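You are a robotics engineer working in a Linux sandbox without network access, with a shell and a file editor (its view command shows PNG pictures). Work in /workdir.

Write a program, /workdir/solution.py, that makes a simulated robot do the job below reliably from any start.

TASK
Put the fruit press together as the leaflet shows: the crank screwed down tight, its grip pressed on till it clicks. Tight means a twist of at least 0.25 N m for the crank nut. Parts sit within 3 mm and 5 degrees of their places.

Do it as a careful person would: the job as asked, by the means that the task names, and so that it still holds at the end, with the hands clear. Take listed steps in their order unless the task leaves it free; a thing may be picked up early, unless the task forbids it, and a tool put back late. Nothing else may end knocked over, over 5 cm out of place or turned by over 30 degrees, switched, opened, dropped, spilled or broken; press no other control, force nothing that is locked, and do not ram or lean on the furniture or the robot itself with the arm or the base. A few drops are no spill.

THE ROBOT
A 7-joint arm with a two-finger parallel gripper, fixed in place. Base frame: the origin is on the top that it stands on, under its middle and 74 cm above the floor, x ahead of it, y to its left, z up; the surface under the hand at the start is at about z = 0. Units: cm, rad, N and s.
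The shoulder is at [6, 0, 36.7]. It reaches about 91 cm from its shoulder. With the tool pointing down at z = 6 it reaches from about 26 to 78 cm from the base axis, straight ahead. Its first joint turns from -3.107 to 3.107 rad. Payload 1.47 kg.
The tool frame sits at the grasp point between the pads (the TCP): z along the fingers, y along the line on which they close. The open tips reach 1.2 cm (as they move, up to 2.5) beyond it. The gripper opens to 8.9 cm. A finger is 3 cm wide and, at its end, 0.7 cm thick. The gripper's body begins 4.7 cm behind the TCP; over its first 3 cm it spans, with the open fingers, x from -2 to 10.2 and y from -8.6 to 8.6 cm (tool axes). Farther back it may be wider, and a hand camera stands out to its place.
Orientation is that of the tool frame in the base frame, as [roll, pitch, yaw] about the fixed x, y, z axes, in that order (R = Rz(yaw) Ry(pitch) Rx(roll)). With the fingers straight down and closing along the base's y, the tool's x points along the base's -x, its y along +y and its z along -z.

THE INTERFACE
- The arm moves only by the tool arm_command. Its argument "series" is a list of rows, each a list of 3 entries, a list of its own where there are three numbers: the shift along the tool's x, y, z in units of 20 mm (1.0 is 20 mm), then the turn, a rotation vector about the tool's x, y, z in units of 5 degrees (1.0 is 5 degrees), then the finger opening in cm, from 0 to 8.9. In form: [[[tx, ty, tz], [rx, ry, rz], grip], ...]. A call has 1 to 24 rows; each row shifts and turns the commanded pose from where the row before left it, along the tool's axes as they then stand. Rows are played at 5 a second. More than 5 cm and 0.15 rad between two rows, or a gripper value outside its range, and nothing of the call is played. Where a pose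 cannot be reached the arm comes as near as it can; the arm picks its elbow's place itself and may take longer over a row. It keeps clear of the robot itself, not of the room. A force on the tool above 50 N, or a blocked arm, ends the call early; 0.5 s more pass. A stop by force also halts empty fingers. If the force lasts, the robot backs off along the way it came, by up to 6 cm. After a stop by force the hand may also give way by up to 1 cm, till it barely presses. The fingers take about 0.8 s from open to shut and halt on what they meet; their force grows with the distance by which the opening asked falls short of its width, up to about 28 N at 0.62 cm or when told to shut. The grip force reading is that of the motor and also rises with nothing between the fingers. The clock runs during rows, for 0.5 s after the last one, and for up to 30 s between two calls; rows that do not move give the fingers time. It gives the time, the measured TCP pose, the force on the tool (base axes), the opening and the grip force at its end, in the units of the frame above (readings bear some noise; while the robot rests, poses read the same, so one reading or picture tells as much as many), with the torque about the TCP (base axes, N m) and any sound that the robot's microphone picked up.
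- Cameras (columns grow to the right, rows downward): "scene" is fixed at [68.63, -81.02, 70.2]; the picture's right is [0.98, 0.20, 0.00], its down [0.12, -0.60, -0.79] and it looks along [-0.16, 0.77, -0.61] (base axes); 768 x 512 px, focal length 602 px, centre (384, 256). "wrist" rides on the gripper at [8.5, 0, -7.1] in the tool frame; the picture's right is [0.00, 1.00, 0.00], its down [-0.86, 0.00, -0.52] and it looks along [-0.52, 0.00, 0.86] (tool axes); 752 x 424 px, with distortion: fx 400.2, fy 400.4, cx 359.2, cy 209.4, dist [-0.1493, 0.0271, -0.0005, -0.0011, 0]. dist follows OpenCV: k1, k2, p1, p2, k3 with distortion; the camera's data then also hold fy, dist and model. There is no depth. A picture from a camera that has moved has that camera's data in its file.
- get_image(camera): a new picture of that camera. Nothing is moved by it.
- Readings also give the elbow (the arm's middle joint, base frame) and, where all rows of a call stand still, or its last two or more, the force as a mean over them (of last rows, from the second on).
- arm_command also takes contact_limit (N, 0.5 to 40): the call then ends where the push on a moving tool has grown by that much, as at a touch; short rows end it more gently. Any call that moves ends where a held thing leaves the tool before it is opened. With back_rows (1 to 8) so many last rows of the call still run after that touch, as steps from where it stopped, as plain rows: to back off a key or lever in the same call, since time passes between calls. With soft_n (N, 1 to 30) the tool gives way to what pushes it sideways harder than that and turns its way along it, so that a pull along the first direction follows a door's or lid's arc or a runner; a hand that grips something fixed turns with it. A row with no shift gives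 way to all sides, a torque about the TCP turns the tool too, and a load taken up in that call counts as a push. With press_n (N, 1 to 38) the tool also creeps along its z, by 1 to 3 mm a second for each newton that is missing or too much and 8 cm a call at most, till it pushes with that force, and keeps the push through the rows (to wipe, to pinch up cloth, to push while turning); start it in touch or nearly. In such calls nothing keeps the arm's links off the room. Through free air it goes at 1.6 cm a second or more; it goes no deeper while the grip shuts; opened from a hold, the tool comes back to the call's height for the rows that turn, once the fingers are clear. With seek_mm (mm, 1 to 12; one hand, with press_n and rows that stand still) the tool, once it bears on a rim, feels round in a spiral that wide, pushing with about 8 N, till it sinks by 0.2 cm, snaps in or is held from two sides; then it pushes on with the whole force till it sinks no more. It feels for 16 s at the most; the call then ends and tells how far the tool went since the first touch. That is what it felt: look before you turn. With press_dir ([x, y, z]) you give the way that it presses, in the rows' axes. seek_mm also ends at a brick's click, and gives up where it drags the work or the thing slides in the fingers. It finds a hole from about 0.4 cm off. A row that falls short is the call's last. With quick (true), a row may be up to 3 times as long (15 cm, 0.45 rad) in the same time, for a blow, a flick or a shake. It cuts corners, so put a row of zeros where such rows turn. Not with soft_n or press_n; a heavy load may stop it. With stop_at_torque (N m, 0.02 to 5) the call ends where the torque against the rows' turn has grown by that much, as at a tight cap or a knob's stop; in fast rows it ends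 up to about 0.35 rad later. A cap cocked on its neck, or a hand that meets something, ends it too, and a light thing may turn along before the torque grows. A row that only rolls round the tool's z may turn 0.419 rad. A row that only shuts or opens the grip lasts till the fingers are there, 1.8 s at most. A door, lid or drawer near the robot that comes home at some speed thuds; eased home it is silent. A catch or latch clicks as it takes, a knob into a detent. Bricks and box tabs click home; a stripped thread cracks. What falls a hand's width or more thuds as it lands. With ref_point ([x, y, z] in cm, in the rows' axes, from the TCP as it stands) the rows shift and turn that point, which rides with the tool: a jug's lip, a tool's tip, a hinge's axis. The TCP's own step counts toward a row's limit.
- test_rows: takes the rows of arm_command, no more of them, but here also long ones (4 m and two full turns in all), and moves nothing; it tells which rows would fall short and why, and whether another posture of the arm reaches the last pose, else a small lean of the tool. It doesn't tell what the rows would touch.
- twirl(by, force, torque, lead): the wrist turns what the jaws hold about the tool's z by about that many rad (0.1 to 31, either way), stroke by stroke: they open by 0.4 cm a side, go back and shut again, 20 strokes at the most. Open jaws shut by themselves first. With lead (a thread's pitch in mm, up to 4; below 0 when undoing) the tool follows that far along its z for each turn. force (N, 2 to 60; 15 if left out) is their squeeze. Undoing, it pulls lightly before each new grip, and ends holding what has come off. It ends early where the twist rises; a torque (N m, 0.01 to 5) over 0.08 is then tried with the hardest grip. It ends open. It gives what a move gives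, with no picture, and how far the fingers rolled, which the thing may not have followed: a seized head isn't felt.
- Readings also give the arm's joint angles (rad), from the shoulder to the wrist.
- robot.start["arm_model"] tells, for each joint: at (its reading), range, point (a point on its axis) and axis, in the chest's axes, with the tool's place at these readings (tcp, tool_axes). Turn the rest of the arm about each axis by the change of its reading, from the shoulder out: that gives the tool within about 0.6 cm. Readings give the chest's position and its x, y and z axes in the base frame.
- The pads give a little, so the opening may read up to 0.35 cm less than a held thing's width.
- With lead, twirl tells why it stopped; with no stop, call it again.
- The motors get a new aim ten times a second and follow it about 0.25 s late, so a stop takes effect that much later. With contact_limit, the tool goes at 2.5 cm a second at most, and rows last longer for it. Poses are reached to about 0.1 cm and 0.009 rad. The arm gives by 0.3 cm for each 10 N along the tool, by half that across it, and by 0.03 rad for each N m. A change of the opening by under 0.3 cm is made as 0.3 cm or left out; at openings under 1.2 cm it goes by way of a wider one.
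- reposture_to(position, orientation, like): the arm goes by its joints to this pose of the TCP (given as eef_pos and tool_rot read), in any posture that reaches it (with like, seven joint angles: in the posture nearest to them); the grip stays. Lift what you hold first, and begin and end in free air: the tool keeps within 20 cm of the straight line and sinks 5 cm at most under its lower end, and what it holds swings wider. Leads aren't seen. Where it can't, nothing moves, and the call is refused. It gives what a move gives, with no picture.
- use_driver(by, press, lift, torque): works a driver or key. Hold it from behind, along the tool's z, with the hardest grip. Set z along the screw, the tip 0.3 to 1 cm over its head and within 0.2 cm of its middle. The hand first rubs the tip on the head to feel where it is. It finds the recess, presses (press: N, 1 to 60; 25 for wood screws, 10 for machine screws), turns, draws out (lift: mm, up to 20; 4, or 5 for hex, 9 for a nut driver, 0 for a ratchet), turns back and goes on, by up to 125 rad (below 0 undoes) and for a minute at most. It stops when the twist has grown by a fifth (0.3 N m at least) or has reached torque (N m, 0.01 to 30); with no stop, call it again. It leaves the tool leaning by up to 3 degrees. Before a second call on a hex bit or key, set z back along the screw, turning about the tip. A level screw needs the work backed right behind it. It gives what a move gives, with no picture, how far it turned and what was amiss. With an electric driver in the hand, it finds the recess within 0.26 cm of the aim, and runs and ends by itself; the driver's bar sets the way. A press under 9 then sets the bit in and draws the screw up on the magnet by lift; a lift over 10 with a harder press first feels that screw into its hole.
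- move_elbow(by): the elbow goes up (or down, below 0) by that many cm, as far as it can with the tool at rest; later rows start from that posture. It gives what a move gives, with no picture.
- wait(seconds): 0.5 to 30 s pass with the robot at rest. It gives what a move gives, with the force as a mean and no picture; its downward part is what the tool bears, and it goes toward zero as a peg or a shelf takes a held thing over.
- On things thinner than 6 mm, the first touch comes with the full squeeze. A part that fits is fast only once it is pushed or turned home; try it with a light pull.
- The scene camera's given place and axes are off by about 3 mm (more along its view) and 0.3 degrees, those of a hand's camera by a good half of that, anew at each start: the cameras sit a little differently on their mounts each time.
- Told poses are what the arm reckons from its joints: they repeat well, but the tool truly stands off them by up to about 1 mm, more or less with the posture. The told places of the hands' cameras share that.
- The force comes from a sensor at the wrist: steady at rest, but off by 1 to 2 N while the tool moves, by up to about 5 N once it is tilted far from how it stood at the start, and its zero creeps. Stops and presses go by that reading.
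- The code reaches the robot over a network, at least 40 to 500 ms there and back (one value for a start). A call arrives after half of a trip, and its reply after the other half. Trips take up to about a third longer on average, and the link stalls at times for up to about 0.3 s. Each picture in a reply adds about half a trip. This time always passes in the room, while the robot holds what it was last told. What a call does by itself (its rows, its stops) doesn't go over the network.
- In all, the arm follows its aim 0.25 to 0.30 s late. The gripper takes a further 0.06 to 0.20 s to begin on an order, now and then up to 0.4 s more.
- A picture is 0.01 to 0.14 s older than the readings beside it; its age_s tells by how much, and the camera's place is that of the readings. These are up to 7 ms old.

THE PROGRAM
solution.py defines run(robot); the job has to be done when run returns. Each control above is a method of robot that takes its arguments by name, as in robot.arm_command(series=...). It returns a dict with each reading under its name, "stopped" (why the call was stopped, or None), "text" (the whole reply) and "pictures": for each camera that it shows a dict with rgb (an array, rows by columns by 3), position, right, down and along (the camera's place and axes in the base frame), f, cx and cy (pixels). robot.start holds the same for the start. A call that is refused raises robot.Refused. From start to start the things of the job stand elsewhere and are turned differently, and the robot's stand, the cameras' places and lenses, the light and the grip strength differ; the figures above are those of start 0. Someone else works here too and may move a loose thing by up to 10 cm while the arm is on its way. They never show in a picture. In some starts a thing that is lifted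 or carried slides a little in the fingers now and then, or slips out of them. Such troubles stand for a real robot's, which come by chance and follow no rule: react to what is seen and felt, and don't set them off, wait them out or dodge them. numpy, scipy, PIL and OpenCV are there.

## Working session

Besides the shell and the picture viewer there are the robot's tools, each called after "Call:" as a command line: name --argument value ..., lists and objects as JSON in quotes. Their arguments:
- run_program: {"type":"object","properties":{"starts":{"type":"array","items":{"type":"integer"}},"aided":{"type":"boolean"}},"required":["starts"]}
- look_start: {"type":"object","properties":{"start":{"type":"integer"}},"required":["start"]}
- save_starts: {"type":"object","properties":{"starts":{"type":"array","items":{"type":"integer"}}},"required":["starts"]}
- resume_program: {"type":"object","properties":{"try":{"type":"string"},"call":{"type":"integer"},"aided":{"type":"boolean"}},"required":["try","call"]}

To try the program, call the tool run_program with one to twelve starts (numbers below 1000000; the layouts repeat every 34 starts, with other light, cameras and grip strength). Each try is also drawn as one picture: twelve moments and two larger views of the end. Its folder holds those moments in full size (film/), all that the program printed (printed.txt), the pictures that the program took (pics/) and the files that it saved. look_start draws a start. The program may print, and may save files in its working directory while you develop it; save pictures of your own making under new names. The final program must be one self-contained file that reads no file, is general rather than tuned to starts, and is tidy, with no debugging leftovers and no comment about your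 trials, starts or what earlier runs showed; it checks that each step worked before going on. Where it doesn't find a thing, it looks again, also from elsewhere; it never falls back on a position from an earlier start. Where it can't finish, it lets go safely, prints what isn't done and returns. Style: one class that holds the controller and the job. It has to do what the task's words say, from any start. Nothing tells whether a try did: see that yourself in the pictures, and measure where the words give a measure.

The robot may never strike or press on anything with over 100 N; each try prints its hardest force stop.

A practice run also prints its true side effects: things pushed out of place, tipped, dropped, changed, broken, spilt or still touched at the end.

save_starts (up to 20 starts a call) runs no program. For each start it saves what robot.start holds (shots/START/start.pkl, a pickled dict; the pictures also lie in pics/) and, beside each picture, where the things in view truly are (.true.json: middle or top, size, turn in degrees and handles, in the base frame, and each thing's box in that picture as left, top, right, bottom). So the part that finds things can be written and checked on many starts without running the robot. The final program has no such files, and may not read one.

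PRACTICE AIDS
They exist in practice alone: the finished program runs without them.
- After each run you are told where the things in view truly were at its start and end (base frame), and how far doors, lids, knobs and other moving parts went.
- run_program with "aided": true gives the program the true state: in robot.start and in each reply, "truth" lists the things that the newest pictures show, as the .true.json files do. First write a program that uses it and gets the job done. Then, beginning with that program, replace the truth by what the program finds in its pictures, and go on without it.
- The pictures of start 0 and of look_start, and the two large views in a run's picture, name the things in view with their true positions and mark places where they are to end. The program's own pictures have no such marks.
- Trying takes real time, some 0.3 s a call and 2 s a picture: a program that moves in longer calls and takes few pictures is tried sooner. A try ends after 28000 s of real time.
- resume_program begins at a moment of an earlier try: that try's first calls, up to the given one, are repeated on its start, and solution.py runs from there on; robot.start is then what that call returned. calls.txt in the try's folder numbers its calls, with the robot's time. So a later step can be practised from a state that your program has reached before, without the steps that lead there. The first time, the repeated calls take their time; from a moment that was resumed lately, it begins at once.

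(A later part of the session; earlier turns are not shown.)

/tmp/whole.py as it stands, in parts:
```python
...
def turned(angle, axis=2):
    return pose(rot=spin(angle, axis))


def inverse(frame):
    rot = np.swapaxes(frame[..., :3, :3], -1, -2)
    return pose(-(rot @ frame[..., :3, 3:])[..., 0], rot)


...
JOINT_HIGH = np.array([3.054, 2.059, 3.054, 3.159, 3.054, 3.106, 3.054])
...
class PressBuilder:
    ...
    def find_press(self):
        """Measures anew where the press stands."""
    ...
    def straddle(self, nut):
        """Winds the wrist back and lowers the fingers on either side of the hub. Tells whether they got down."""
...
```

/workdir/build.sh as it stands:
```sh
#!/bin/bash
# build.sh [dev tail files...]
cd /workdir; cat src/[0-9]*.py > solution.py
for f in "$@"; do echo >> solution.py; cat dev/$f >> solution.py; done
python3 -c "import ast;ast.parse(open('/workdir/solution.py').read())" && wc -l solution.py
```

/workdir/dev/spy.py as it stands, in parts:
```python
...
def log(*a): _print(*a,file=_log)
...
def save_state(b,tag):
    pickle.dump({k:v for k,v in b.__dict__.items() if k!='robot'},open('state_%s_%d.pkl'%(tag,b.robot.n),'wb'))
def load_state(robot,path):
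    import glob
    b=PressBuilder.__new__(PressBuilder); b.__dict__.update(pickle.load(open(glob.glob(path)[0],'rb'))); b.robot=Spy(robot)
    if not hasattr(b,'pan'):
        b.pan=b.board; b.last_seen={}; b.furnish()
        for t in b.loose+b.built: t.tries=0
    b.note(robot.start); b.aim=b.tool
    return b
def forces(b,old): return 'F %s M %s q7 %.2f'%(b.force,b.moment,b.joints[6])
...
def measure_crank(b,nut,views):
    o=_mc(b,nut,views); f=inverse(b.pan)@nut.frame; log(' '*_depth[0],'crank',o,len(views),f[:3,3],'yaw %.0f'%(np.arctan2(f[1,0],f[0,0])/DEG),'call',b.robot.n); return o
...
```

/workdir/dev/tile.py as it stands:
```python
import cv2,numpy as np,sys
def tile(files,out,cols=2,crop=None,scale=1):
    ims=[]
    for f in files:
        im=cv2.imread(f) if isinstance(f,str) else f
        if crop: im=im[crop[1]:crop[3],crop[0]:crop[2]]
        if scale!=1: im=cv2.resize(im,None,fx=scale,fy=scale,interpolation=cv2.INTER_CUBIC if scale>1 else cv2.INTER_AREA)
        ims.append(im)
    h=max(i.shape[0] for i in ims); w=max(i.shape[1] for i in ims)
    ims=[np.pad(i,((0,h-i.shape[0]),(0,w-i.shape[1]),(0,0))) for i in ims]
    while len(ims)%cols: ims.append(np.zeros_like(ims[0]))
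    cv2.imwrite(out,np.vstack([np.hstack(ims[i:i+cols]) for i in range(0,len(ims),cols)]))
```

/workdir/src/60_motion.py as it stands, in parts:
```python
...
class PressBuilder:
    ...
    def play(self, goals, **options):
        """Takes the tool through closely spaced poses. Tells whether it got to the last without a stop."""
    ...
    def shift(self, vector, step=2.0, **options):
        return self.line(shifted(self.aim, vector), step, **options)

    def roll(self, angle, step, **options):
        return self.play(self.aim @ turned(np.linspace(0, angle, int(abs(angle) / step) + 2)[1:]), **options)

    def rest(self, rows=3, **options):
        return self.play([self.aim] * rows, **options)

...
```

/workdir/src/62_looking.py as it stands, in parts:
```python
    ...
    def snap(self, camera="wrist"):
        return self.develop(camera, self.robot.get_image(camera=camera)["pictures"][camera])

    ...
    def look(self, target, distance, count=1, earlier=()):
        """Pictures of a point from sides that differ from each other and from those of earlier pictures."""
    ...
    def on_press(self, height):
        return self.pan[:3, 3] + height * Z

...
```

```bash
cd /workdir && cat src/64*.py src/66*.py
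```

```text
    # Planning

    def rate(self, frames, grasps, widths, obstacles):
        """All grasps on a part at all frames: the tool's poses, the openings to come and go with, and the costs,
        which are infinite where the hand has no room."""
        tools = frames[:, None] @ grasps
        costs, openings = unhandiness(tools), np.zeros(tools.shape[:2])
        costs[norm(tools[..., :3, 3] - HAND_LENGTH * tools[..., :3, 2] - SHOULDER) > 78] = np.inf
        for width in np.unique(widths):
            left = np.nonzero((widths == width) & np.isfinite(costs))
            for gap, penalty in ((0, None), (2.2, 0.0), (1.4, 0.3), (0.8, 1.0)):
                if not len(left[0]):
                    break
                room = np.minimum(clearance(finger_balls(width + gap), tools[left], obstacles, 1.0),
                                  clearance(body_balls(width + gap), tools[left], obstacles, 1.5) - 0.2)
                fits = tuple(index[room > 0.04] for index in left)
                if gap:
                    openings[fits] = width + gap
                    costs[fits] += penalty + 0.5 * ramp(room[room > 0.04], 0.3, 0)
                left = tuple(index[room <= 0.04] for index in left) if gap else fits
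        return tools, openings, np.where(openings > 0, costs, np.inf)

    def plan_visit(self, part, frame, tool, opening, obstacles, picking):
        """How to get to a grasp and away again: the empty hand moves along its fingers, the full one straight up
        or down. Gives the posture to begin in and the poses on the way, or None."""
        empty = rough_hand_balls(opening)
        full = np.vstack([empty, balls(apply(inverse(tool) @ frame, part.skin), 0.2)])
        back = tool @ pose(-STAND_OFF * Z)
        over, above = shifted(back, self.headroom(back, empty) * Z), shifted(tool, self.headroom(tool, full) * Z)
        way = np.concatenate([np.linspace(a, b, 6)[1:] for a, b in ((tool, back), (back, over))])
        if clearance(hand_balls(opening), way, obstacles, 1.0).min() < 0.04:
            return None
        if clearance(body_balls(opening), np.linspace(tool, above, 10), obstacles, 1.0).min() < 0.1:
            return None
        joints, costs = self.choose_postures(tool, empty, obstacles, ARM_MARGIN)
        for _ in range(3):
            if not len(joints):
                break
            legs = [follow(joints[0], above), follow(joints[0], back)]
            legs.append(None if legs[1] is None else follow(legs[1][-1], over))
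            if (all(leg is not None for leg in legs)
                    and arm_clearance(np.concatenate(legs), empty, obstacles).min() > ARM_MARGIN
                    and arm_clearance(np.array([legs[0][-1], legs[2][-1]]), full, self.airspace()).min() > 1.0):
                return Record(frame=frame, tool=tool, opening=opening, back=back, cost=costs[0],
                              start=over if picking else above, joints=legs[2 if picking else 0][-1])
            unlike = norm(joints - joints[0]) > 0.7
            joints, costs = joints[unlike], costs[unlike]
        return None

    def best_visit(self, part, frames, rated, obstacles, picking):
        """The cheapest way to use one grasp at any of the frames, or None."""
        tools, openings, costs = rated
        best = None
        for k in np.argsort(costs)[:12]:
            if not np.isfinite(costs[k]) or (best is not None and costs[k] > best.rating + 0.3):
                break
            visit = self.plan_visit(part, frames[k], tools[k], openings[k], obstacles, picking)
            if visit is not None:
                visit.rating, visit.cost = costs[k], costs[k] + 0.5 * visit.cost
                best = visit if best is None or visit.cost < best.cost else best
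        return best

    def grasp_cost(self, thing, frame):
        """The cost of the best of the plain grasps on a thing, were it at a frame."""
        part = PARTS[thing.kind]
        plain = part.costs < 0.8
        frames = frame @ part.likenesses[::1 + len(part.likenesses) // 16]
        return (part.costs[plain] + self.rate(frames, part.grasps[plain], part.widths[plain], self.obstacles(thing))[2]).min()

    def plan_transfer(self, thing, goals):
        """The cheapest grasp that takes a thing from where it is to one of the goals, or None.
        The more often the thing was tried, the more the choice is left to chance."""
        part, obstacles = PARTS[thing.kind], self.obstacles(thing)
        frames = thing.frame @ part.likenesses
        picks = self.rate(frames, part.grasps, part.widths, obstacles)
        index = np.flatnonzero(np.isfinite(picks[2]).any(0))
        if not len(index) or not len(goals):
            return None
        picks, puts = [column[:, index] for column in picks], self.rate(goals, part.grasps[index], part.widths[index], obstacles)
        costs = part.costs[index] + self.random.uniform(0, min(thing.tries, 3), len(index))
        ratings, best = costs + picks[2].min(0) + puts[2].min(0), None
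        for k in np.argsort(ratings)[:25]:
            if not np.isfinite(ratings[k]) or (best is not None and ratings[k] > best.rating + 0.5):
                break
            pick = self.best_visit(part, frames, [column[:, k] for column in picks], obstacles, True)
            put = pick and self.best_visit(part, goals, [column[:, k] for column in puts], obstacles, False)
            if put and (best is None or costs[k] + pick.cost + put.cost < best.cost):
                best = Record(thing=thing, pick=pick, put=put, grasp=index[k], rating=ratings[k],
                              cost=costs[k] + pick.cost + put.cost)
        return best

    def plan_touch(self, thing, points, shift, tilts):
        """How to set the shut fingers down on a thing, at one of the points, and move them on by a shift."""
        choices = grid(range(len(points)), np.arange(0, 2 * np.pi, np.pi / 8), tilts)
        tools = np.array([frame for k, angle, tilt in choices
                          for frame, _, _ in pinch(points[int(k)], PAD_CORNER if tilt else PAD_TIP, -Z, heading(angle), tilt, 0, 0)])
        costs = unhandiness(tools) + np.repeat(choices @ [0.15, 0, 0.02], 2)
        hand, rough, obstacles = hand_balls(0), rough_hand_balls(0), self.obstacles(thing)
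        order = np.argsort(costs)[:600]
        order = order[clearance(hand, shifted(tools[order], 0.4 * Z), obstacles + bulk_of([thing]), 1.0) > 0.15]
        for tool in tools[order[:60]]:
            ends = [tool, shifted(tool, shift)]
            start, finish = (shifted(end, self.headroom(end, rough) * Z) for end in ends)
            way = np.concatenate([np.linspace(a, b, 12) for a, b in ((start, tool), ends, (ends[1], finish))])
            if clearance(hand, way, obstacles, 1.0).min() < 0.15:
                continue
            for joints in self.choose_postures(tool, rough, obstacles, ARM_MARGIN)[0][:1]:
                legs = [follow(joints, goal) for goal in (start, ends[1], finish)]
                if all(leg is not None for leg in legs) and arm_clearance(np.concatenate(legs), rough, obstacles).min() > ARM_MARGIN:
                    return Record(tool=tool, start=start, joints=legs[0][-1], shift=shift)
        return None

    def plan_slide(self, thing):
        """How to slide a thing to where the fingers have room around it, or None."""
        part, obstacles = PARTS[thing.kind], self.obstacles(thing)
        points = apply(thing.frame, np.vstack([part.skin, part.core]))
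        allowed = np.minimum(distances(points, obstacles), 0) - 0.12
        shifts, costs = [], []
        for way in heading(np.arange(16) * np.pi / 8) @ self.board[:3, :3].T:
            lengths = np.arange(0.5, 18.1, 0.5)
            stuck = (distances(points + lengths[:, None, None] * way, obstacles) < allowed).any(1)
            for length in (length for length in (1, 2, 3.5, 6, 9, 13, 18) if not stuck[lengths <= length].any()):
                moved = points + length * way
                lowest = moved[moved[:, 2] < moved[:, 2].min() + 0.3]
                footing = np.mean(distances(lowest, self.room) < 0.6)
                room = np.minimum(distances(moved[moved[:, 2] > moved[:, 2].mean()] + 0.6 * Z, obstacles), 1.0).min()
                shifts.append(length * way)
                costs.append(min(self.grasp_cost(thing, shifted(thing.frame, 0.7 * length * way)), 5) / 2
                             + min(self.grasp_cost(thing, shifted(thing.frame, length * way)), 8)
                             + 0.12 * length + 2 * (1 - footing) - room + self.random.uniform(0, 0.3 * thing.tries))
        plans = (self.plan_touch(thing, top_points(thing)[:8], shifts[k], (0, 20, 40, 55)) for k in np.argsort(costs)[:6])
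        return next((plan for plan in plans if plan), None)

    def free_spots(self, thing, count=3):
        """Level places with room around them, at a handy distance from the arm."""
        spots = grid(np.arange(-54, 54.1, 2), np.arange(-22, 20.1, 2), [0])
        edge = np.maximum(np.abs(spots[:, 0]) - BOARD_BOX[0][1], np.abs(spots[:, 1] - np.mean(BOARD_BOX[1])) - 16)
        spots[:, 2] = np.where(edge < 0, BOARD_TOP, 0)
        spots = apply(self.board, spots)
        size = PARTS[thing.kind].reach
        others = [o for o in self.obstacles(thing) if o.frame[2, 3] + (np.abs(o.frame[2, :3]) @ o.size) > BOARD_TOP + 0.3
                  or o.size.max() < 20]
        room = distances(spots * [1, 1, 0] + 2 * Z, others, 20.0) - size
        costs = (np.abs(norm((spots - SHOULDER)[:, :2]) - 42) / 10) ** 2 + 0.4 * np.maximum(9 - room, 0) + 0.3 * (edge > 0)
        costs[(np.abs(edge) < size + 1.5) | (room < 1.5)] = np.inf
        out = []
        for _ in range(count):
            if np.isfinite(costs.min()):
                out.append(spots[costs.argmin()])
                costs[norm(spots - out[-1]) < 8] = np.inf
        return np.array(out).reshape(-1, 3)

    def resting_places(self, thing):
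        """Where a thing can be put for a new grasp, the best first: frames, and how deep it sinks in there."""
        part = PARTS[thing.kind]
        if thing.kind == "stave":
            first_half_open = sum(other.kind == "stave" for other in self.built) < 4
            goals = stave_seats(np.concatenate([self.board @ RACK_SLOTS, self.pan @ PAN_SLOTS[:4 if first_half_open else 8]]))
            others = bulk_of(other for other in self.loose + self.built if other is not thing)
            yield goals[clearance(balls(np.vstack([part.skin, part.core]), 0), goals, others) > 0.3], TENON
        spots = pose(self.free_spots(thing))
        for stance in part.stances:
            yield (spots[:, None] @ around(16) @ stance).reshape(-1, 4, 4), 0.0

    # Taking and putting

    def creep(self, goal, limit=4.0, step=0.2):
        """Goes to a pose in short steps and stops at a touch. Tells how far from the pose the tool is left."""
        return 0.0 if self.line(goal, step, contact_limit=limit) else norm(goal[:3, 3] - self.tool[:3, 3])

    def withdraw(self):
        self.line(self.aim @ pose(-STAND_OFF * Z), 1.0, contact_limit=12)

    def sight(self, thing):
        """By how much a thing lies off its known place as the hand sees it now; None if it isn't there."""
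        view, before = self.snap(), middle(thing)
        axes = swing(Z, unit(before - view.frame[:3, 3]))
        frame, (share, found) = self.remeasure(thing, [view], (12, 8, 6, 4, 3, 2, 2), stiffness(np.array([0.4, 0.4, 0.05]), 0.03, axes))
        if share[0] < 0.2:
            return np.zeros(3)
        offset = middle(new_thing(thing.kind, frame)) - before
        return offset if found[0] > 0.45 and norm(offset) < 0.7 else None

    def close_on(self, tool, width):
        """Feels its way to a grasp and shuts the fingers. Tells whether they hold something of that width."""
        if self.creep(tool @ pose(-0.8 * Z), 6.0, 0.45) > 0 or self.creep(tool, step=0.16) > 0.35:
            return False
        if self.stopped:
            self.shift(0.15 * Z)
        self.fingers(width - 0.9)
        return -0.55 < self.width - width < 0.3

    def take(self, plan):
        """Grasps a thing as planned and lifts it. Tells whether it is in the fingers."""
        thing, part, visit = plan.thing, PARTS[plan.thing.kind], plan.pick
        thing.frame = visit.frame
        self.get_clear()
        self.fingers(visit.opening)
        if not (self.travel(visit.joints, visit.start) and self.line(visit.back, 1.5, contact_limit=10)):
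            return False
        offset = self.sight(thing)
        if offset is None:
            return False
        if not self.close_on(shifted(visit.tool, offset), part.widths[plan.grasp]):
            self.fingers(visit.opening)
            self.withdraw()
            return False
        self.forget(thing)
        self.held = Record(kind=thing.kind, in_hand=inverse(part.grasps[plan.grasp]), width=self.width)
        self.shift(3 * Z, 0.5, contact_limit=15)
        self.get_clear()
        return self.measure_held()

    def holding(self):
        if self.held is not None and self.width < self.opening + 0.25:
            self.lose_held()
        return self.held is not None

    def measure_held(self, view=None):
        """Measures how the held thing sits between the fingers. Tells whether it is there and was found."""
        if not self.holding():
            return False
        held, part, view = self.held, PARTS[self.held.kind], view or self.snap()
        screens, centre = screens_of(self.built), pose(view.tool[:3, 3] + view.tool[:3, 2] * (tip_reach(self.width) - 1))
        local = inverse(view.tool @ held.in_hand) @ centre
        best = None
        for spread in (1, 6):
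            frame = view.tool @ held.in_hand
            if spread > 1:
                steps = grid(spaced(-1.5, 1.5, 0.25), [0], spaced(-1, 2, 0.25), [0], spaced(-1.2, 1.2, 0.05), [0])
                steps = (steps.reshape(-1, 2, 3) @ view.tool[:3, :3].T).reshape(-1, 6)
                frames = nudged(centre, steps) @ inverse(local)
                frame = frames[edge_merit(part.shape, frames, [view], part.colour, 0.1).argmax()]
            hold = stiffness(np.array([0.1 * spread, 0.05, 0.1 * spread]), np.array([0.015, 0.04 * spread, 0.015]), view.tool[:3, :3])
            frame = fit(part.shape, frame, [view], part.colour, (8, 6, 4, 3, 2, 2, 1.5),
                        (frame, about(hold, centre[:3, 3] - frame[:3, 3])), screens)
            found = support(part.shape, frame, [view], part.colour, screens)[0, 1]
            best = (found, frame) if best is None or found > best[0] + 0.08 else best
            if found > 0.75:
                break
        held.quality = best[0]
        if held.quality > 0.5:
            held.in_hand = inverse(view.tool) @ best[1]
        return held.quality > 0.5

    def plan_put(self, goals):
        part, obstacles = PARTS[self.held.kind], self.obstacles()
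        rated = self.rate(goals, inverse(self.held.in_hand)[None], np.array([self.held.width + 0.15]), obstacles)
        return self.best_visit(part, goals, [column[:, 0] for column in rated], obstacles, False)

    def hold_at(self, frame):
        """The tool pose that brings the held thing to a frame."""
        return frame @ inverse(self.held.in_hand)

    def check_over(self, goal):
        """Looks at the held thing and at the goal under it. Gives the goal as the hand sees it, or None."""
        view = self.snap()
        if not self.measure_held(view):
            return None
        offset = self.press_offset(view) if norm((goal - self.pan)[:2, 3]) < 8 else np.zeros(3)
        if offset is None:
            self.find_press()
            return None
        return shifted(goal, offset * [1, 1, 0])

    def bring_over(self, goals, height):
        """Carries the held thing to a height over the handiest of the goals. Gives that visit, or None."""
        for _ in range(3):
            visit = self.holding() and self.plan_put(goals)
            if not visit or not self.travel(visit.joints, visit.start) or self.check_over(visit.frame) is None:
                return None
            if norm(difference(self.hold_at(visit.frame), visit.tool) * [1, 1, 1, 8, 8, 8]) < 0.8:
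                hover = self.hold_at(shifted(visit.frame, height * Z))
                if not (self.line(shifted(hover, 2 * Z), 1.5) and self.line(hover, 0.5, contact_limit=6)):
                    return None
                visit.seat = self.check_over(visit.frame)
                return None if visit.seat is None else visit
        return None

    def let_go(self, opening):
        """Opens the fingers and takes the hand back. The thing is noted as loose, where it is thought to stand."""
        thing = new_thing(self.held.kind, self.tool @ self.held.in_hand)
        self.held = None
        self.loose.append(thing)
        self.fingers(opening)
        self.withdraw()
        return thing

    def set_down(self, goals, mouth):
        """Sets the held thing down at one of the goals, to be taken again later."""
        visit = self.bring_over(goals, mouth + 0.8)
        if visit is None or (mouth and not self.insert(visit.seat, mouth)):
            return False
        if not mouth:
            self.sink(visit.seat, -0.6, 2.5, 0.08)
        return self.holding() and self.let_go(visit.opening) is not None

    def lay_down(self):
        """Lowers a thing that sits in the fingers in an unknown way till it touches a free spot, and lets go."""
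        reach = 2 * PARTS[self.held.kind].reach
        tools = (pose(self.free_spots(self.held) + (20 + reach) * Z)[:, None] @ around(8) @ turned(np.pi, 0)).reshape(-1, 4, 4)
        for tool in tools[np.argsort(unhandiness(tools))]:
            if self.holding() and self.go(tool):
                if self.shift(-14 * Z):
                    self.creep(shifted(self.aim, -(4 + reach) * Z), 3.0, 0.25)
                self.lose_held()
                self.fingers(self.width + 2.5)
                self.withdraw()

    def put_aside(self):
        """Empties the hand."""
        if self.holding() and self.get_clear() and self.measure_held():
            for places, mouth in self.resting_places(self.held):
                if len(places) and self.set_down(places, mouth) or not self.holding():
                    return
        if self.holding():
            self.lay_down()

    def height_over(self, frame):
        return (self.tool @ self.held.in_hand)[2, 3] - frame[2, 3]

    def sink(self, seat, height, limit, step):
        """Lowers the held thing straight down to a height over its seat, or till it is held back."""
        if self.holding():
            self.creep(shifted(self.aim, (height + seat[2, 3] - (self.aim @ self.held.in_hand)[2, 3]) * Z), limit, step)
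        return self.holding()

    def give_way(self, force, moment):
        """Presses on a little, then shifts and turns the held thing the way its seat pushes it.
        Force and moment are the readings without that push."""
        in_hand, skin = self.held.in_hand, PARTS[self.held.kind].skin
        self.shift(-0.2 * Z)
        self.rest()
        frame = self.aim @ in_hand
        foot = pose(np.append(frame[:2, 3], apply(frame, skin)[:, 2].min()))
        push = self.force - force
        twist = self.moment - moment - np.cross(foot[:3, 3] - self.tool[:3, 3], push) / 100
        step = np.concatenate([np.clip(0.04 * push, -0.15, 0.15) * [1, 1, 0] + 0.2 * Z, np.clip(0.08 * twist, -0.025, 0.025)])
        self.line(nudged(foot, step) @ inverse(foot) @ self.aim)

    def insert(self, seat, mouth, enough=0.15):
        """Lowers the held thing into its seat, which it meets at the mouth's height.
        Tells whether it got down to the height that is enough."""
        self.line(self.hold_at(shifted(seat, (mouth + 0.35) * Z)), 0.5)
        self.rest()
        force, moment, sought = self.force, self.moment, False
        self.sink(seat, max(mouth - 0.8, -0.3), 3.0, 0.1)
        for attempt in range(8):
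            if self.holding() and self.height_over(seat) > 1.2 and not self.stopped:
                self.sink(seat, 0.8, 7.0, 0.4)
            if self.holding() and self.height_over(seat) > enough:
                self.sink(seat, max(self.height_over(seat) - 1.3, -0.35), 7.0 + attempt, 0.12)
            if not self.holding() or self.height_over(seat) < enough + 0.04 * attempt:
                return self.holding()
            if self.stopped and self.height_over(seat) > mouth - 0.4:
                if sought:
                    return False
                self.rest(seek_mm=4, **self.downward(6))
                sought = True
            elif self.stopped:
                self.give_way(force, moment)
        return False

    # Pushing with the fingertips

    def touch(self, plan):
        """Sets the shut fingers down as planned. Tells whether they met something there."""
        self.get_clear()
        self.fingers(0)
        return (self.travel(plan.joints, plan.start) and self.line(shifted(plan.tool, 3 * Z), 1.5, contact_limit=8)
                and 0 < self.creep(shifted(plan.tool, -0.8 * Z), 3.0, 0.15) < 2.5)

    def slide(self, thing):
        """Presses lightly on a thing and draws it into the open. Tells whether that could be tried."""
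        part = PARTS[thing.kind]
        plan = overlap(part, thing.frame, self.room) < 0.1 and middle(thing)[2] < 8 and self.plan_slide(thing)
        if not plan:
            return False
        if self.touch(plan):
            start = self.tool[:3, 3]
            self.rest(**self.downward(4))
            self.shift(plan.shift, 0.5, contact_limit=14, **self.downward(4))
            thing.frame = shifted(thing.frame, (self.tool[:3, 3] - start) * [1, 1, 0])
        self.shift(2 * Z, 1.0)
        return True

    def press_on(self, thing, point, forces):
        """Presses straight down on a thing with growing forces. Tells whether it clicked."""
        plan, clicked = self.plan_touch(thing, [point], np.zeros(3), (0, 15)), False
        if plan and self.touch(plan):
            for force in forces:
                pressed = self.rest(12, **self.downward(force))
                clicked = "click" in self.reply
                if clicked or not pressed:
                    break
        if plan:
            self.shift(3 * Z, 0.6)
        return clicked
```

```bash
cd /workdir && cat src/70*.py src/72*.py src/99*.py; cat dev/show.sh dev/lib.py
```

```text
    # Putting the parts on

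    def covered(self, thing):
        """Whether another loose thing lies on it."""
        rising = apply(thing.frame, PARTS[thing.kind].core) + np.arange(0.6, 3.1, 0.3)[:, None, None] * Z
        return distances(rising, bulk_of(other for other in self.loose if other is not thing)).min() < 0

    def candidates(self, kind):
        """The loose things of a kind, those that are easiest to take first."""
        def effort(thing):
            standing = abs(thing.frame[2, 2]) > 0.9
            return (3 * self.covered(thing) - 2 * thing.quality - 0.2 * middle(thing)[2] + 1.5 * thing.tries
                    + (0 if standing else 0.5 * min(self.grasp_cost(thing, thing.frame), 5)))

        things = [thing for thing in self.loose if thing.kind == kind]
        return sorted(things, key=effort) if len(things) > 1 else things

    def choose(self, kind):
        """Takes a close look at the most promising part of a kind. Gives the things of that kind seen there."""
        things = self.candidates(kind)
        if not things or (things[0].tries > 3 and self.missing(kind) > 0):
            self.search(kind)
            things = self.candidates(kind)
        if not things:
            return []
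        centre = middle(things[0])
        self.inspect(centre, 14 if things[0].tries else 12, 25, 2 if things[0].quality > 0.75 and not things[0].tries else 3)
        near = [thing for thing in self.candidates(kind) if norm(middle(thing) - centre) < 9]
        sure = [thing for thing in near if thing.quality > 0.6 or thing.tries > 1]
        for thing in near:
            thing.tries += thing not in sure
        return [thing for thing in sure if not self.covered(thing)] or sure

    def move_away(self, thing):
        """Takes a thing to a place where it is easier to grasp. Tells whether that could be tried."""
        for places, mouth in self.resting_places(thing):
            plan = self.plan_transfer(thing, places)
            if plan:
                thing.tries += 1
                if self.take(plan):
                    self.set_down(places, mouth)
                return True
        return False

    def fetch(self, things, goals):
        """Takes one of the things in a grasp that fits one of the goals, or else moves something so that a later
        try can."""
        graspable = [thing for thing in things if thing.tries % 3 < 2]
        for thing in graspable:
            plan = self.plan_transfer(thing, goals)
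            if plan:
                thing.tries += 1
                return self.take(plan)
        if things and not any(self.move_away(thing) for thing in graspable):
            for thing in things:
                thing.tries += 1
            neighbours = [other for other in self.loose if 0 < norm(middle(other) - middle(things[0])) < 9]
            if not any(self.slide(thing) for thing in things):
                any(self.move_away(other) or self.slide(other) for other in neighbours)
        return False

    def sits(self, thing, seat):
        """Whether a thing lies as it does in its seat."""
        return (norm(middle(thing) - middle(new_thing(thing.kind, seat))) < 0.28
                and angle_between(thing.frame[:3, 2] * np.sign(thing.frame[2, 2] * seat[2, 2]), seat[:3, 2]) < 4.5 * DEG)

    def seen_in(self, thing, seat, views):
        """Whether the pictures show a thing in its seat. The thing keeps the frame that they show."""
        thing.frame = seat
        frame, (share, found) = self.remeasure(thing, views, (8, 6, 4, 3, 2, 2, 1.5), stiffness(0.3, 0.05))
        thing.frame, thing.quality = frame, share @ found / (share.sum() + 1e-6)
        return share.sum() > 0.2 and thing.quality > 0.5 and self.sits(thing, seat)

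    def accept(self, thing, seat):
        self.forget(thing)
        thing.frame = seat
        self.built.append(thing)
        return True

    def confirm(self, thing, seat):
        """Looks whether a thing that was let go is in its seat, and presses it down if it stands too high."""
        if self.seen_in(thing, seat, [self.snap()]):
            return self.accept(thing, seat)
        for _ in range(3):
            if self.seen_in(thing, seat, self.look(middle(thing), 25, 2)):
                return self.accept(thing, seat)
            offset = middle(thing) - middle(new_thing(thing.kind, seat))
            if thing.quality < 0.5 or norm(offset[:2]) > 0.4 or offset[2] < 0.15:
                break
            self.press_on(thing, max(top_points(thing), key=lambda point: point[2]), (5, 10))
        return False

    def put_in(self, seats, mouth):
        """Puts the held part into its seat and lets go. Tells whether it is then seen there."""
        for _ in range(3):
            visit = self.bring_over(self.pan @ seats, mouth + 0.8)
            if visit and (self.insert(visit.seat, mouth) or self.holding() and self.height_over(visit.seat) < mouth - 0.9):
                return self.confirm(self.let_go(visit.opening), visit.frame)
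        return False

    def fit_part(self, kind, seats, mouth, put=None):
        """Brings a part to its seat; the seats are the frames, in the pan's axes, at which it sits there."""
        for _ in range(14):
            things = self.choose(kind)
            for thing in things:
                if put is None and self.sits(thing, self.pan @ seats[0]):
                    return self.accept(thing, self.pan @ seats[0])
            if self.fetch(things, self.pan @ seats) and (put or self.put_in)(seats, mouth):
                return True
            self.put_aside()
        return False

    def fit_staves(self, slots):
        """Stands a stave in each of the slots, first in those on the arm's side, which leave the hand least room."""
        for _ in range(3):
            seats = [stave_seats(slot[None]) for slot in sorted(slots, key=lambda slot: norm((self.pan @ slot)[:3, 3] - SHOULDER))]
            seats = [s for s in seats if not any(self.sits(thing, self.pan @ s[0]) for thing in self.built)]
            if not seats:
                return True
            if sum(self.fit_part("stave", s, TENON) for s in seats) == 0:
                return False
            self.review()
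        return False

    def review(self):
        """Looks over the press and gives up parts that are no longer in their seats. Tells whether all are."""
        views, gone = self.look(self.on_press(12), 30, 3), []
        for thing in self.built:
            share, found = self.remeasure(thing, views, (4, 3, 2, 2), stiffness(0.08, 0.02))[1]
            gone += [thing] * bool(share.sum() > 0.8 and share @ found < 0.35 * share.sum())
        for thing in gone:
            self.forget(thing)
        return not gone

    def fit_round_part(self, kind, height, mouth_height):
        return self.fit_part(kind, pose(height * Z) @ around(8 if kind == "ring" else 24), mouth_height - height)

    # The crank

    def swing_about(self, place, angle, rise):
        """Turns the hand about an upright line."""
        shares = np.linspace(0, 1, 9)[1:]
        return self.play(shifted(pose(place) @ turned(angle * shares) @ pose(-place) @ self.aim, rise * shares[:, None] * Z))

    def start_thread(self, seat, feel):
        """Sets the held nut on the spindle's top and turns it. Tells whether it then resists a light pull."""
        in_hand = self.held.in_hand
        self.line(self.hold_at(shifted(seat, 0.6 * Z)), 0.5)
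        before = self.aim
        self.swing_about(seat[:3, 3], STARTING_TURN, 0)
        self.rest()
        free, turn = self.force, difference(self.aim, before)[5]
        self.sink(seat, -0.5, 3.0, 0.08)
        if feel:
            self.rest(seek_mm=4, **self.downward(5))
        self.swing_about((self.aim @ in_hand)[:3, 3], -turn, 0 if feel else -0.1)
        self.shift((0.5 if feel else 0.38) * Z, 0.1)
        self.rest()
        caught = self.holding() and free[2] - self.force[2] > 4.5
        if caught:
            self.shift(-0.028 * (free[2] - self.force[2]) * Z)
        return caught

    def put_nut(self, seats, mouth):
        for attempt in range(4):
            visit = self.bring_over(self.pan @ seats, 0.8)
            if visit and self.start_thread(visit.seat, attempt > 0):
                nut = self.let_go(visit.opening)
                self.accept(nut, visit.frame)
                if self.measure_crank(nut, self.look(self.on_press(22), 24, 2)):
                    return True
                self.forget(nut)
                break
        return False

    def measure_crank(self, nut, views):
        """Measures how far the nut is turned and how high it stands. Tells whether it is seen on the spindle."""
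        part, screens = PARTS["nut"], screens_of(thing for thing in self.built if thing is not nut)
        frames = pose(self.on_press(nut.frame[2, 3])) @ around(120)
        hold = stiffness(np.array([0.1, 0.1, 0.2 if len(views) > 1 else 0.03]), np.array([0.003, 0.003, 0.3]))
        frames = [nut.frame, *frames[np.argsort(-edge_merit(part.shape, frames, views, None, 0.25))[:4]]]
        frames = [fit(part.shape, frame, views, None, (10, 8, 6, 4, 3, 2, 2), (frame, hold), screens) for frame in frames]
        scores = [np.average(found, weights=share + 1e-6)
                  for share, found in (support(part.shape, frame, views, None, screens, 2.5).T for frame in frames)]
        if not views or max(scores) < 0.55:
            return False
        nut.frame = frames[np.argmax(scores)]
        return True

    def over_hub(self, nut, rise):
        """The tool pose, a rise over the one at which the fingers stand on either side of the nut's hub."""
        return pose(nut.frame[:3, 3] + (0.6 + tip_reach(CRANK_OPENING) + rise) * Z,
                    spin(np.arctan2(nut.frame[1, 0], nut.frame[0, 0]), 2) @ spin(np.pi, 0))

    def hover_over_crank(self, nut):
        self.get_clear()
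        self.fingers(CRANK_OPENING)
        tools = self.over_hub(nut, 9) @ around(4)
        return any(self.go(tool) for tool in tools[np.argsort(unhandiness(tools))])

    def straddle(self, nut):
        """Winds the wrist back and lowers the fingers on either side of the hub. Tells whether they got down."""
        over = self.over_hub(nut, 2.8)
        turn = np.arctan2(*(self.aim[:3, :3].T @ over[:3, 0])[[1, 0]])
        least = JOINT_LOW[6] + 0.3 - self.joints[6]
        self.roll(least + (turn - least) % np.pi, 0.35)
        over = over if over[:3, 0] @ self.aim[:3, 0] > 0 else over @ turned(np.pi)
        return self.line(over, 1.0) and self.creep(shifted(over, -2.8 * Z), 4.0, 0.35) < 0.4


def run(robot):
    PressBuilder(robot).build()
#!/bin/bash
# show.sh run pattern-to-drop
sed 's/  */ /g; s/\[calls/[c/; s/ pic [0-9]* cpu/ cpu/; s/arr, //; s/, arr//; s/(arr)//; s/ -> None / /; s/plan(//' /workdir/runs/$1/log.txt
import glob,os,pickle,sys,time,json
sys.path.insert(0,'/workdir/dev')
from tile import tile
_src=''.join(open(_f).read() for _f in sorted(glob.glob('/workdir/src/[0-9]*.py'))); open('/tmp/whole.py','w').write(_src)
exec(compile(_src,'/tmp/whole.py','exec'),globals())
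np.set_printoptions(precision=3,suppress=True,linewidth=170)
def oldview(path):
    g,p,r=pickle.load(open(path+'.pkl','rb')); v=make_view(list(g['pictures'].values())[0])
    v.tool=pose(p,Rotation.from_euler('xyz',r).as_matrix()); return v
def draw(view,items,scale=2,crop=True,screens=(),pad=25):
    im=cv2.resize(view.rgb[:,:,::-1],None,fx=scale,fy=scale,interpolation=cv2.INTER_CUBIC); im=(255*(im/255.)**.75).astype(np.uint8); allp=[]
    for m,T in items:
        e=visible_edges(m,T,view,screens); allp.append(e.pixels)
        for p,c in zip((e.pixels+.5)*scale-.5,e.contour): cv2.circle(im,(int(p[0]*16),int(p[1]*16)),12,(0,255,0) if c else (255,255,0),-1,cv2.LINE_AA,4)
    allp=np.concatenate(allp) if allp else []
    if crop and len(allp):
        lo=np.maximum((allp.min(0)-pad)*scale,0).astype(int); hi=((allp.max(0)+pad)*scale).astype(int); im=im[lo[1]:hi[1],lo[0]:hi[0]]
    return im
def picview(path):
    j=json.load(open(path[:-4]+'.json')); j=j.get('camera',j) if 'position' not in j else j
    j['rgb']=cv2.imread(path)[:,:,::-1].copy(); return make_view(j)
def load_survey(path):
    d=pickle.load(open(path,'rb'))
    for v in d['views']:
        v.rgb=cv2.imdecode(v.rgb,1); v.light=cv2.GaussianBlur(v.rgb.astype(np.float32)/255,(0,0),.7); v.maps={}; v.grain=np.median(norm((v.light[::4,2:]-v.light[::4,:-2])@TONES))/2
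    return d
NAMES={'oak stave':'stave','slotted ring':'ring','pressing plunger':'plunger','spacer block':'spacer','thrust washer':'washer','crank nut':'nut','crank grip':'grip'}
def truth_of(s):
    T=json.load(open(f'/workdir/shots/{s%34}/pics/000_scene.true.json'))['things']; W=json.load(open(f'/workdir/shots/{s%34}/pics/000_wrist.true.json'))['things']
    T+=[w for w in W if not any(t['centre']==w['centre'] for t in T)]
    return [Record(kind=NAMES[t['name']],centre=np.array(t['centre']),yaw=t['yaw'],tilt=t['tilt']) for t in T if t['name'] in NAMES]
def room_of(D):
    r=TABLE+STAND+placed(BOARD_BULK+PAN_BULK+SURROUNDINGS,D['board'])
    return r+(placed(LEAFLET_BULK,D['leaflet']) if D['leaflet'] is not None else [])
def offline(path):
    b=PressBuilder.__new__(PressBuilder); b.__dict__.update(pickle.load(open(path,'rb'))); return b
def oldpic(b,path):
    j=json.load(open(path[:-4]+'.json')); j=j.get('camera',j) if 'position' not in j else j
    j['rgb']=cv2.imread(path)[:,:,::-1].copy(); return b.develop('wrist' if 'wrist' in path else 'scene',j)
def pic_of(run,call):
    calls=[int(l.split()[0]) for l in open(f'/workdir/runs/{run}/calls.txt') if 'get_image' in l]
    pics=sorted(glob.glob(f'/workdir/runs/{run}/pics/*.png'),key=lambda p:int(os.path.basename(p).split('_')[0]))
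    k=max(i for i,c in enumerate(calls) if c<=call)
    return pics[len(pics)-len(calls)+k]
```

Call:
resume_program --try "014_start5" --call 244

```text
start 5: the program ran to its end; ended at 820 s after 187 calls; force stops 0; side effects: none; picture: runs/021_start5/film.png
truly, at the start (base frame, cm): oak stave middle [40.2, 0.2, 6.7], turned 25.0 degrees; oak stave middle [29.8, -9.7, 1.9], turned 168.0 degrees; oak stave middle [37.6, -5.9, 1.9], turned 178.0 degrees; oak stave middle [28.5, -22.3, 1.9], turned 155.0 degrees; oak stave middle [54.9, -2.2, 0.5], turned 93.0 degrees; oak stave middle [38.3, 6.3, 1.9], turned -89.0 degrees; oak stave middle [47.2, 4.4, 1.9], turned -156.0 degrees; oak stave middle [47.8, -16.8, 1.9], turned 167.0 degrees; slotted ring middle [25.5, -56.5, 2.0], turned -90.0 degrees; pressing plunger middle [44.1, -72.0, 7.0], turned -90.0 degrees; spacer block middle [20.1, -68.0, 2.9], turned 17.0 degrees; thrust washer middle [19.9, -11.2, 1.8], turned 1.0 degrees; crank nut middle [37.5, -58.6, 2.7], turned 97.0 degrees; crank grip middle [19.2, -21.0, 2.6], turned -124.0 degrees; press pan middle [28.7, -35.0, 11.1], turned -90.0 degrees; fruit press board middle [32.5, -35.0, 1.6], turned -90.0 degrees
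truly, at the end (base frame, cm): oak stave middle [40.2, 0.2, 6.7], turned 25.0 degrees; oak stave middle [29.8, -9.7, 1.9], turned 168.0 degrees; oak stave middle [37.6, -5.9, 1.9], turned 178.0 degrees; oak stave middle [28.5, -22.3, 1.9], turned 155.0 degrees; oak stave middle [54.9, -2.2, 0.5], turned 93.0 degrees; oak stave middle [38.3, 6.3, 1.9], turned -89.0 degrees; oak stave middle [47.2, 4.4, 1.9], turned -156.0 degrees; oak stave middle [47.8, -16.8, 1.9], turned 167.0 degrees; slotted ring middle [25.5, -56.5, 2.0], turned -90.0 degrees; pressing plunger middle [29.9, -35.1, 10.4], turned -58.0 degrees; spacer block middle [30.0, -35.0, 17.5], turned 29.0 degrees; thrust washer middle [30.1, -35.0, 19.4], turned 74.0 degrees; crank nut middle [28.1, -34.7, 22.2], turned 170.0 degrees; crank grip middle [19.2, -21.0, 2.6], turned -124.0 degrees; press pan middle [28.7, -35.0, 11.1], turned -90.0 degrees; fruit press board middle [32.5, -35.0, 1.6], turned -90.0 degrees
```

```bash
cd /workdir && dev/show.sh 021_start5 | cut -c1-260; tail -5 runs/021_start5/printed.txt
```

```text
 measure_held(rec) -> True [c 5-4 cpu 0] q0.65 w1.09 moved [-0.05 -0.02 0.07] [ 0.26 -3.14 0.68]
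 press [-0.03 0.11 -0.01] share 0.08 found 0.95
 measure_held(rec) -> True [c 8-7 cpu 0] q0.65 w1.09 moved [-0.01 -0.01 0.01] [ 0.01 -0.07 0. ]
 press [ 0.07 -0.01 0.03] share 0.32 found 0.98
bring_over(0.80) -> visit(tilt 90 open 3.5) [c 2-7 cpu 1] 
 sink(-0.50, 3.00, 0.08) -> True [c 11-11 cpu 0] at [ 0.03 -0.03 20.88] F [ 0.3 -0.2 0. ]
start_thread(False) -> True [c 8-15 cpu 0] 
let_go(3.47) -> nut[-1.8 -0.54 23.09] t0 q1.00 [c 16-17 cpu 0] 
 crank True 2 [ 0.01 0.01 20.82] yaw -164 call 24
 crank True 1 [-0.03 -0.03 20.81] yaw -164 call 29
in F [ 0.1 -0.2 0.1] M [0.02 0.02 0.02] q7 0.31 [-1.06 -0.03 0.09 2.35 0.01 0.82 0.31]
turned True F [0.2 0.2 0.1] M [-0.04 0.05 0.02] q7 2.91 [-1.04 -0.03 0.07 2.35 0. 0.82 2.91]
 crank True 1 [-0.02 -0. 20.77] yaw 79 call 38
in F [-0.3 0.2 0.1] M [-0.04 -0.05 0. ] q7 -0.77 [-0.83 -0.03 -0.14 2.35 -0.01 0.82 -0.77]
turned True F [0.3 0.2 0.2] M [-0.05 0.03 0.03] q7 2.91 [-0.83 -0.03 -0.14 2.35 -0.01 0.82 2.91]
 crank True 2 [ 0.01 -0.01 20.65] yaw -100 call 55
 crank True 1 [-0.02 0.04 20.65] yaw -100 call 60
in F [-0.5 -0.4 0.1] M [ 0.03 -0.08 0.01] q7 -0.79 [-0.81 -0.03 -0.16 2.35 -0.01 0.81 -0.79]
turned True F [ 0.2 -1.4 0.2] M [-0.04 -0.01 0.04] q7 2.90 [-0.81 -0.02 -0.16 2.35 -0.01 0.81 2.9 ]
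 crank True 1 [-0.04 -0.05 20.62] yaw 79 call 70
in F [-0.2 -0.7 0. ] M [ 0.09 -0.04 0.01] q7 -0.77 [-0.64 -0.03 -0.33 2.35 -0.01 0.81 -0.77]
turned True F [-0.5 -0.8 0.2] M [-0.04 -0.05 0.02] q7 2.89 [-0.67 -0.03 -0.3 2.35 -0.01 0.81 2.89]
 crank True 2 [ 0.01 -0.01 20.47] yaw -100 call 87
 crank True 1 [-0.03 0.03 20.48] yaw -99 call 92
in F [0. 0.3 0.1] M [-0.05 -0.01 0.01] q7 -0.80 [-0.71 -0.02 -0.26 2.35 -0.01 0.81 -0.8 ]
turned True F [-0.6 -0.8 0.6] M [-0.06 -0.07 0.02] q7 2.90 [-0.72 -0.02 -0.25 2.35 -0.01 0.82 2.9 ]
 crank True 1 [-0.04 -0.05 20.44] yaw 80 call 102
in F [ 0. -0.1 0.5] M [ 0.01 -0.01 0.01] q7 -0.78 [-0.56 -0.03 -0.41 2.36 -0.02 0.81 -0.78]
turned True F [-0.1 -0.6 0.3] M [-0.02 0.01 0.03] q7 2.90 [-0.61 -0.03 -0.37 2.35 -0.01 0.81 2.9 ]
 crank True 2 [-0.01 -0.04 20.27] yaw -99 call 119
 crank True 1 [-0.03 0.02 20.28] yaw -99 call 124
in F [-0.2 0.1 0.5] M [-0.02 -0.03 0. ] q7 -0.81 [-0.61 -0.02 -0.36 2.35 -0.01 0.81 -0.81]
turned True F [-0.3 0.1 0.5] M [-0.03 -0.04 0.01] q7 2.90 [-0.63 -0.02 -0.34 2.35 -0.01 0.81 2.9 ]
 crank True 1 [-0.01 -0.04 20.24] yaw 80 call 134
in F [ 0.1 -0.2 0.8] M [0.03 0. 0. ] q7 -0.79 [-0.48 -0.02 -0.49 2.35 -0.01 0.81 -0.79]
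turned True F [0.1 0.3 0.6] M [-0.03 -0.01 0.02] q7 2.90 [-0.52 -0.02 -0.45 2.35 -0.01 0.81 2.9 ]
 crank True 2 [ 0.01 -0.01 20.14] yaw -100 call 151
 crank True 1 [-0.02 0.02 20.14] yaw -100 call 156
in F [-0.4 0.1 0.1] M [-0.01 -0.06 0.01] q7 -0.81 [-0.81 -0.02 -0.16 2.36 -0. 0.8 -0.81]
turned True F [-0.3 0.2 0.5] M [-0.02 -0.05 0.01] q7 2.91 [-0.79 -0.02 -0.18 2.36 -0.01 0.8 2.91]
 crank True 1 [-0.03 -0.05 20.1 ] yaw 79 call 166
in F [-0.2 -0.4 0.5] M [ 0.05 -0.04 0.01] q7 -0.77 [-0.63 -0.02 -0.34 2.36 -0.01 0.8 -0.77]
turned True F [-0.7 -0.1 0. ] M [ 0.01 -0.06 0.02] q7 2.90 [-0.65 -0.02 -0.32 2.36 -0.01 0.8 2.9 ]
 crank True 2 [ 0.02 -0.02 19.93] yaw -100 call 183
```

View /workdir/runs/021_start5/film.png

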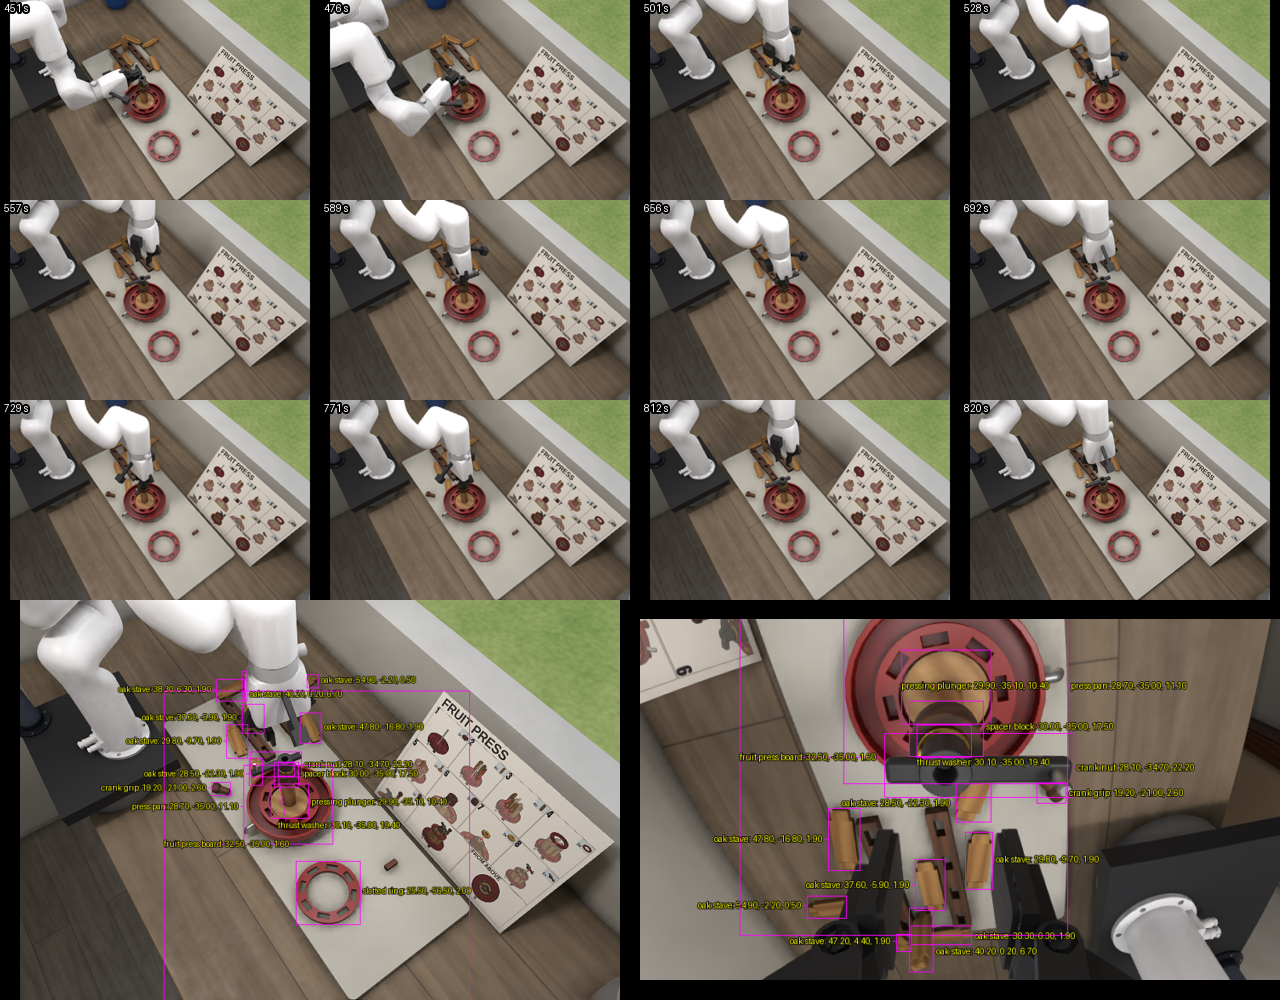

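```bash
cd /workdir && ls runs/021_start5 | head -30; tail -3 runs/021_start5/calls.txt; cat > dev/e2.py <<'E'
def run(robot):
    b=load_state(robot,'/workdir/runs/021_start5/state_end_*.pkl')
    nut=b.built[-1]
    for k in range(5):
        b.measure_crank(nut,[b.snap()])
        if not b.straddle(nut): log('no straddle'); return
        b.rest(); m0=b.moment; log('in',forces(b,0),b.joints)
        save_state(b,'stroke%d'%k)
        ok=b.roll(min(JOINT_HIGH[6]-.15-b.joints[6],5),.05,stop_at_torque=.06); b.rest(); log('turned',ok,forces(b,0),b.joints)
        if not ok: break
        b.roll(-.15,.15); b.shift(2.8*Z,1.0)
    save_state(b,'seat')
    for k in range(40):
        b.play([b.aim@turned(.03)]*1+[b.aim@turned(.03)]*3); log('step',forces(b,0),b.tool[:3,3])
        if abs(b.moment[2])>.42 or b.joints[6]>3: break
    b.roll(-.3,.1); b.shift(2.8*Z,1.0)
    b.measure_crank(nut,b.look(b.on_press(21),22,2))
    b.find_press(); log(inverse(b.board)@b.pan)
    save_state(b,'end')
E
./build.sh spy.py e2.py
```

```text
calls.txt
film
film.png
log.txt
pics
printed.txt
solution.py
state_end_187.pkl
state_nut_24.pkl
state_stroke0_33.pkl
state_stroke1_42.pkl
state_stroke2_64.pkl
state_stroke3_74.pkl
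state_stroke4_96.pkl
state_stroke5_106.pkl
state_stroke6_128.pkl
state_stroke7_138.pkl
state_stroke8_160.pkl
state_stroke9_170.pkl
429 816.0 s reposture_to
430 817.9 s reposture_to
431 819.8 s reposture_to
2216 solution.py
```

Call:
resume_program --try "021_start5" --call 431

```text
start 5: the program ran to its end; ended at 924 s after 50 calls; force stops 0; side effects: none; picture: runs/022_start5/film.png
truly, at the start (base frame, cm): oak stave middle [40.2, 0.2, 6.7], turned 25.0 degrees; oak stave middle [29.8, -9.7, 1.9], turned 168.0 degrees; oak stave middle [37.6, -5.9, 1.9], turned 178.0 degrees; oak stave middle [28.5, -22.3, 1.9], turned 155.0 degrees; oak stave middle [54.9, -2.2, 0.5], turned 93.0 degrees; oak stave middle [38.3, 6.3, 1.9], turned -89.0 degrees; oak stave middle [47.2, 4.4, 1.9], turned -156.0 degrees; oak stave middle [47.8, -16.8, 1.9], turned 167.0 degrees; slotted ring middle [25.5, -56.5, 2.0], turned -90.0 degrees; pressing plunger middle [44.1, -72.0, 7.0], turned -90.0 degrees; spacer block middle [20.1, -68.0, 2.9], turned 17.0 degrees; thrust washer middle [19.9, -11.2, 1.8], turned 1.0 degrees; crank nut middle [37.5, -58.6, 2.7], turned 97.0 degrees; crank grip middle [19.2, -21.0, 2.6], turned -124.0 degrees; press pan middle [28.7, -35.0, 11.1], turned -90.0 degrees; fruit press board middle [32.5, -35.0, 1.6], turned -90.0 degrees
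truly, at the end (base frame, cm): oak stave middle [40.2, 0.2, 6.7], turned 25.0 degrees; oak stave middle [29.8, -9.7, 1.9], turned 168.0 degrees; oak stave middle [37.6, -5.9, 1.9], turned 178.0 degrees; oak stave middle [28.5, -22.3, 1.9], turned 155.0 degrees; oak stave middle [54.9, -2.2, 0.5], turned 93.0 degrees; oak stave middle [38.3, 6.3, 1.9], turned -89.0 degrees; oak stave middle [47.2, 4.4, 1.9], turned -156.0 degrees; oak stave middle [47.8, -16.8, 1.9], turned 167.0 degrees; slotted ring middle [25.5, -56.5, 2.0], turned -90.0 degrees; pressing plunger middle [29.9, -35.1, 10.4], turned -58.0 degrees; spacer block middle [30.0, -35.0, 17.5], turned 29.0 degrees; thrust washer middle [30.1, -35.0, 19.4], turned 74.0 degrees; crank nut middle [30.3, -36.9, 22.0], turned -80.0 degrees; crank grip middle [19.2, -21.0, 2.6], turned -124.0 degrees; press pan middle [28.7, -35.0, 11.1], turned -90.0 degrees; fruit press board middle [32.5, -35.0, 1.6], turned -90.0 degrees
```

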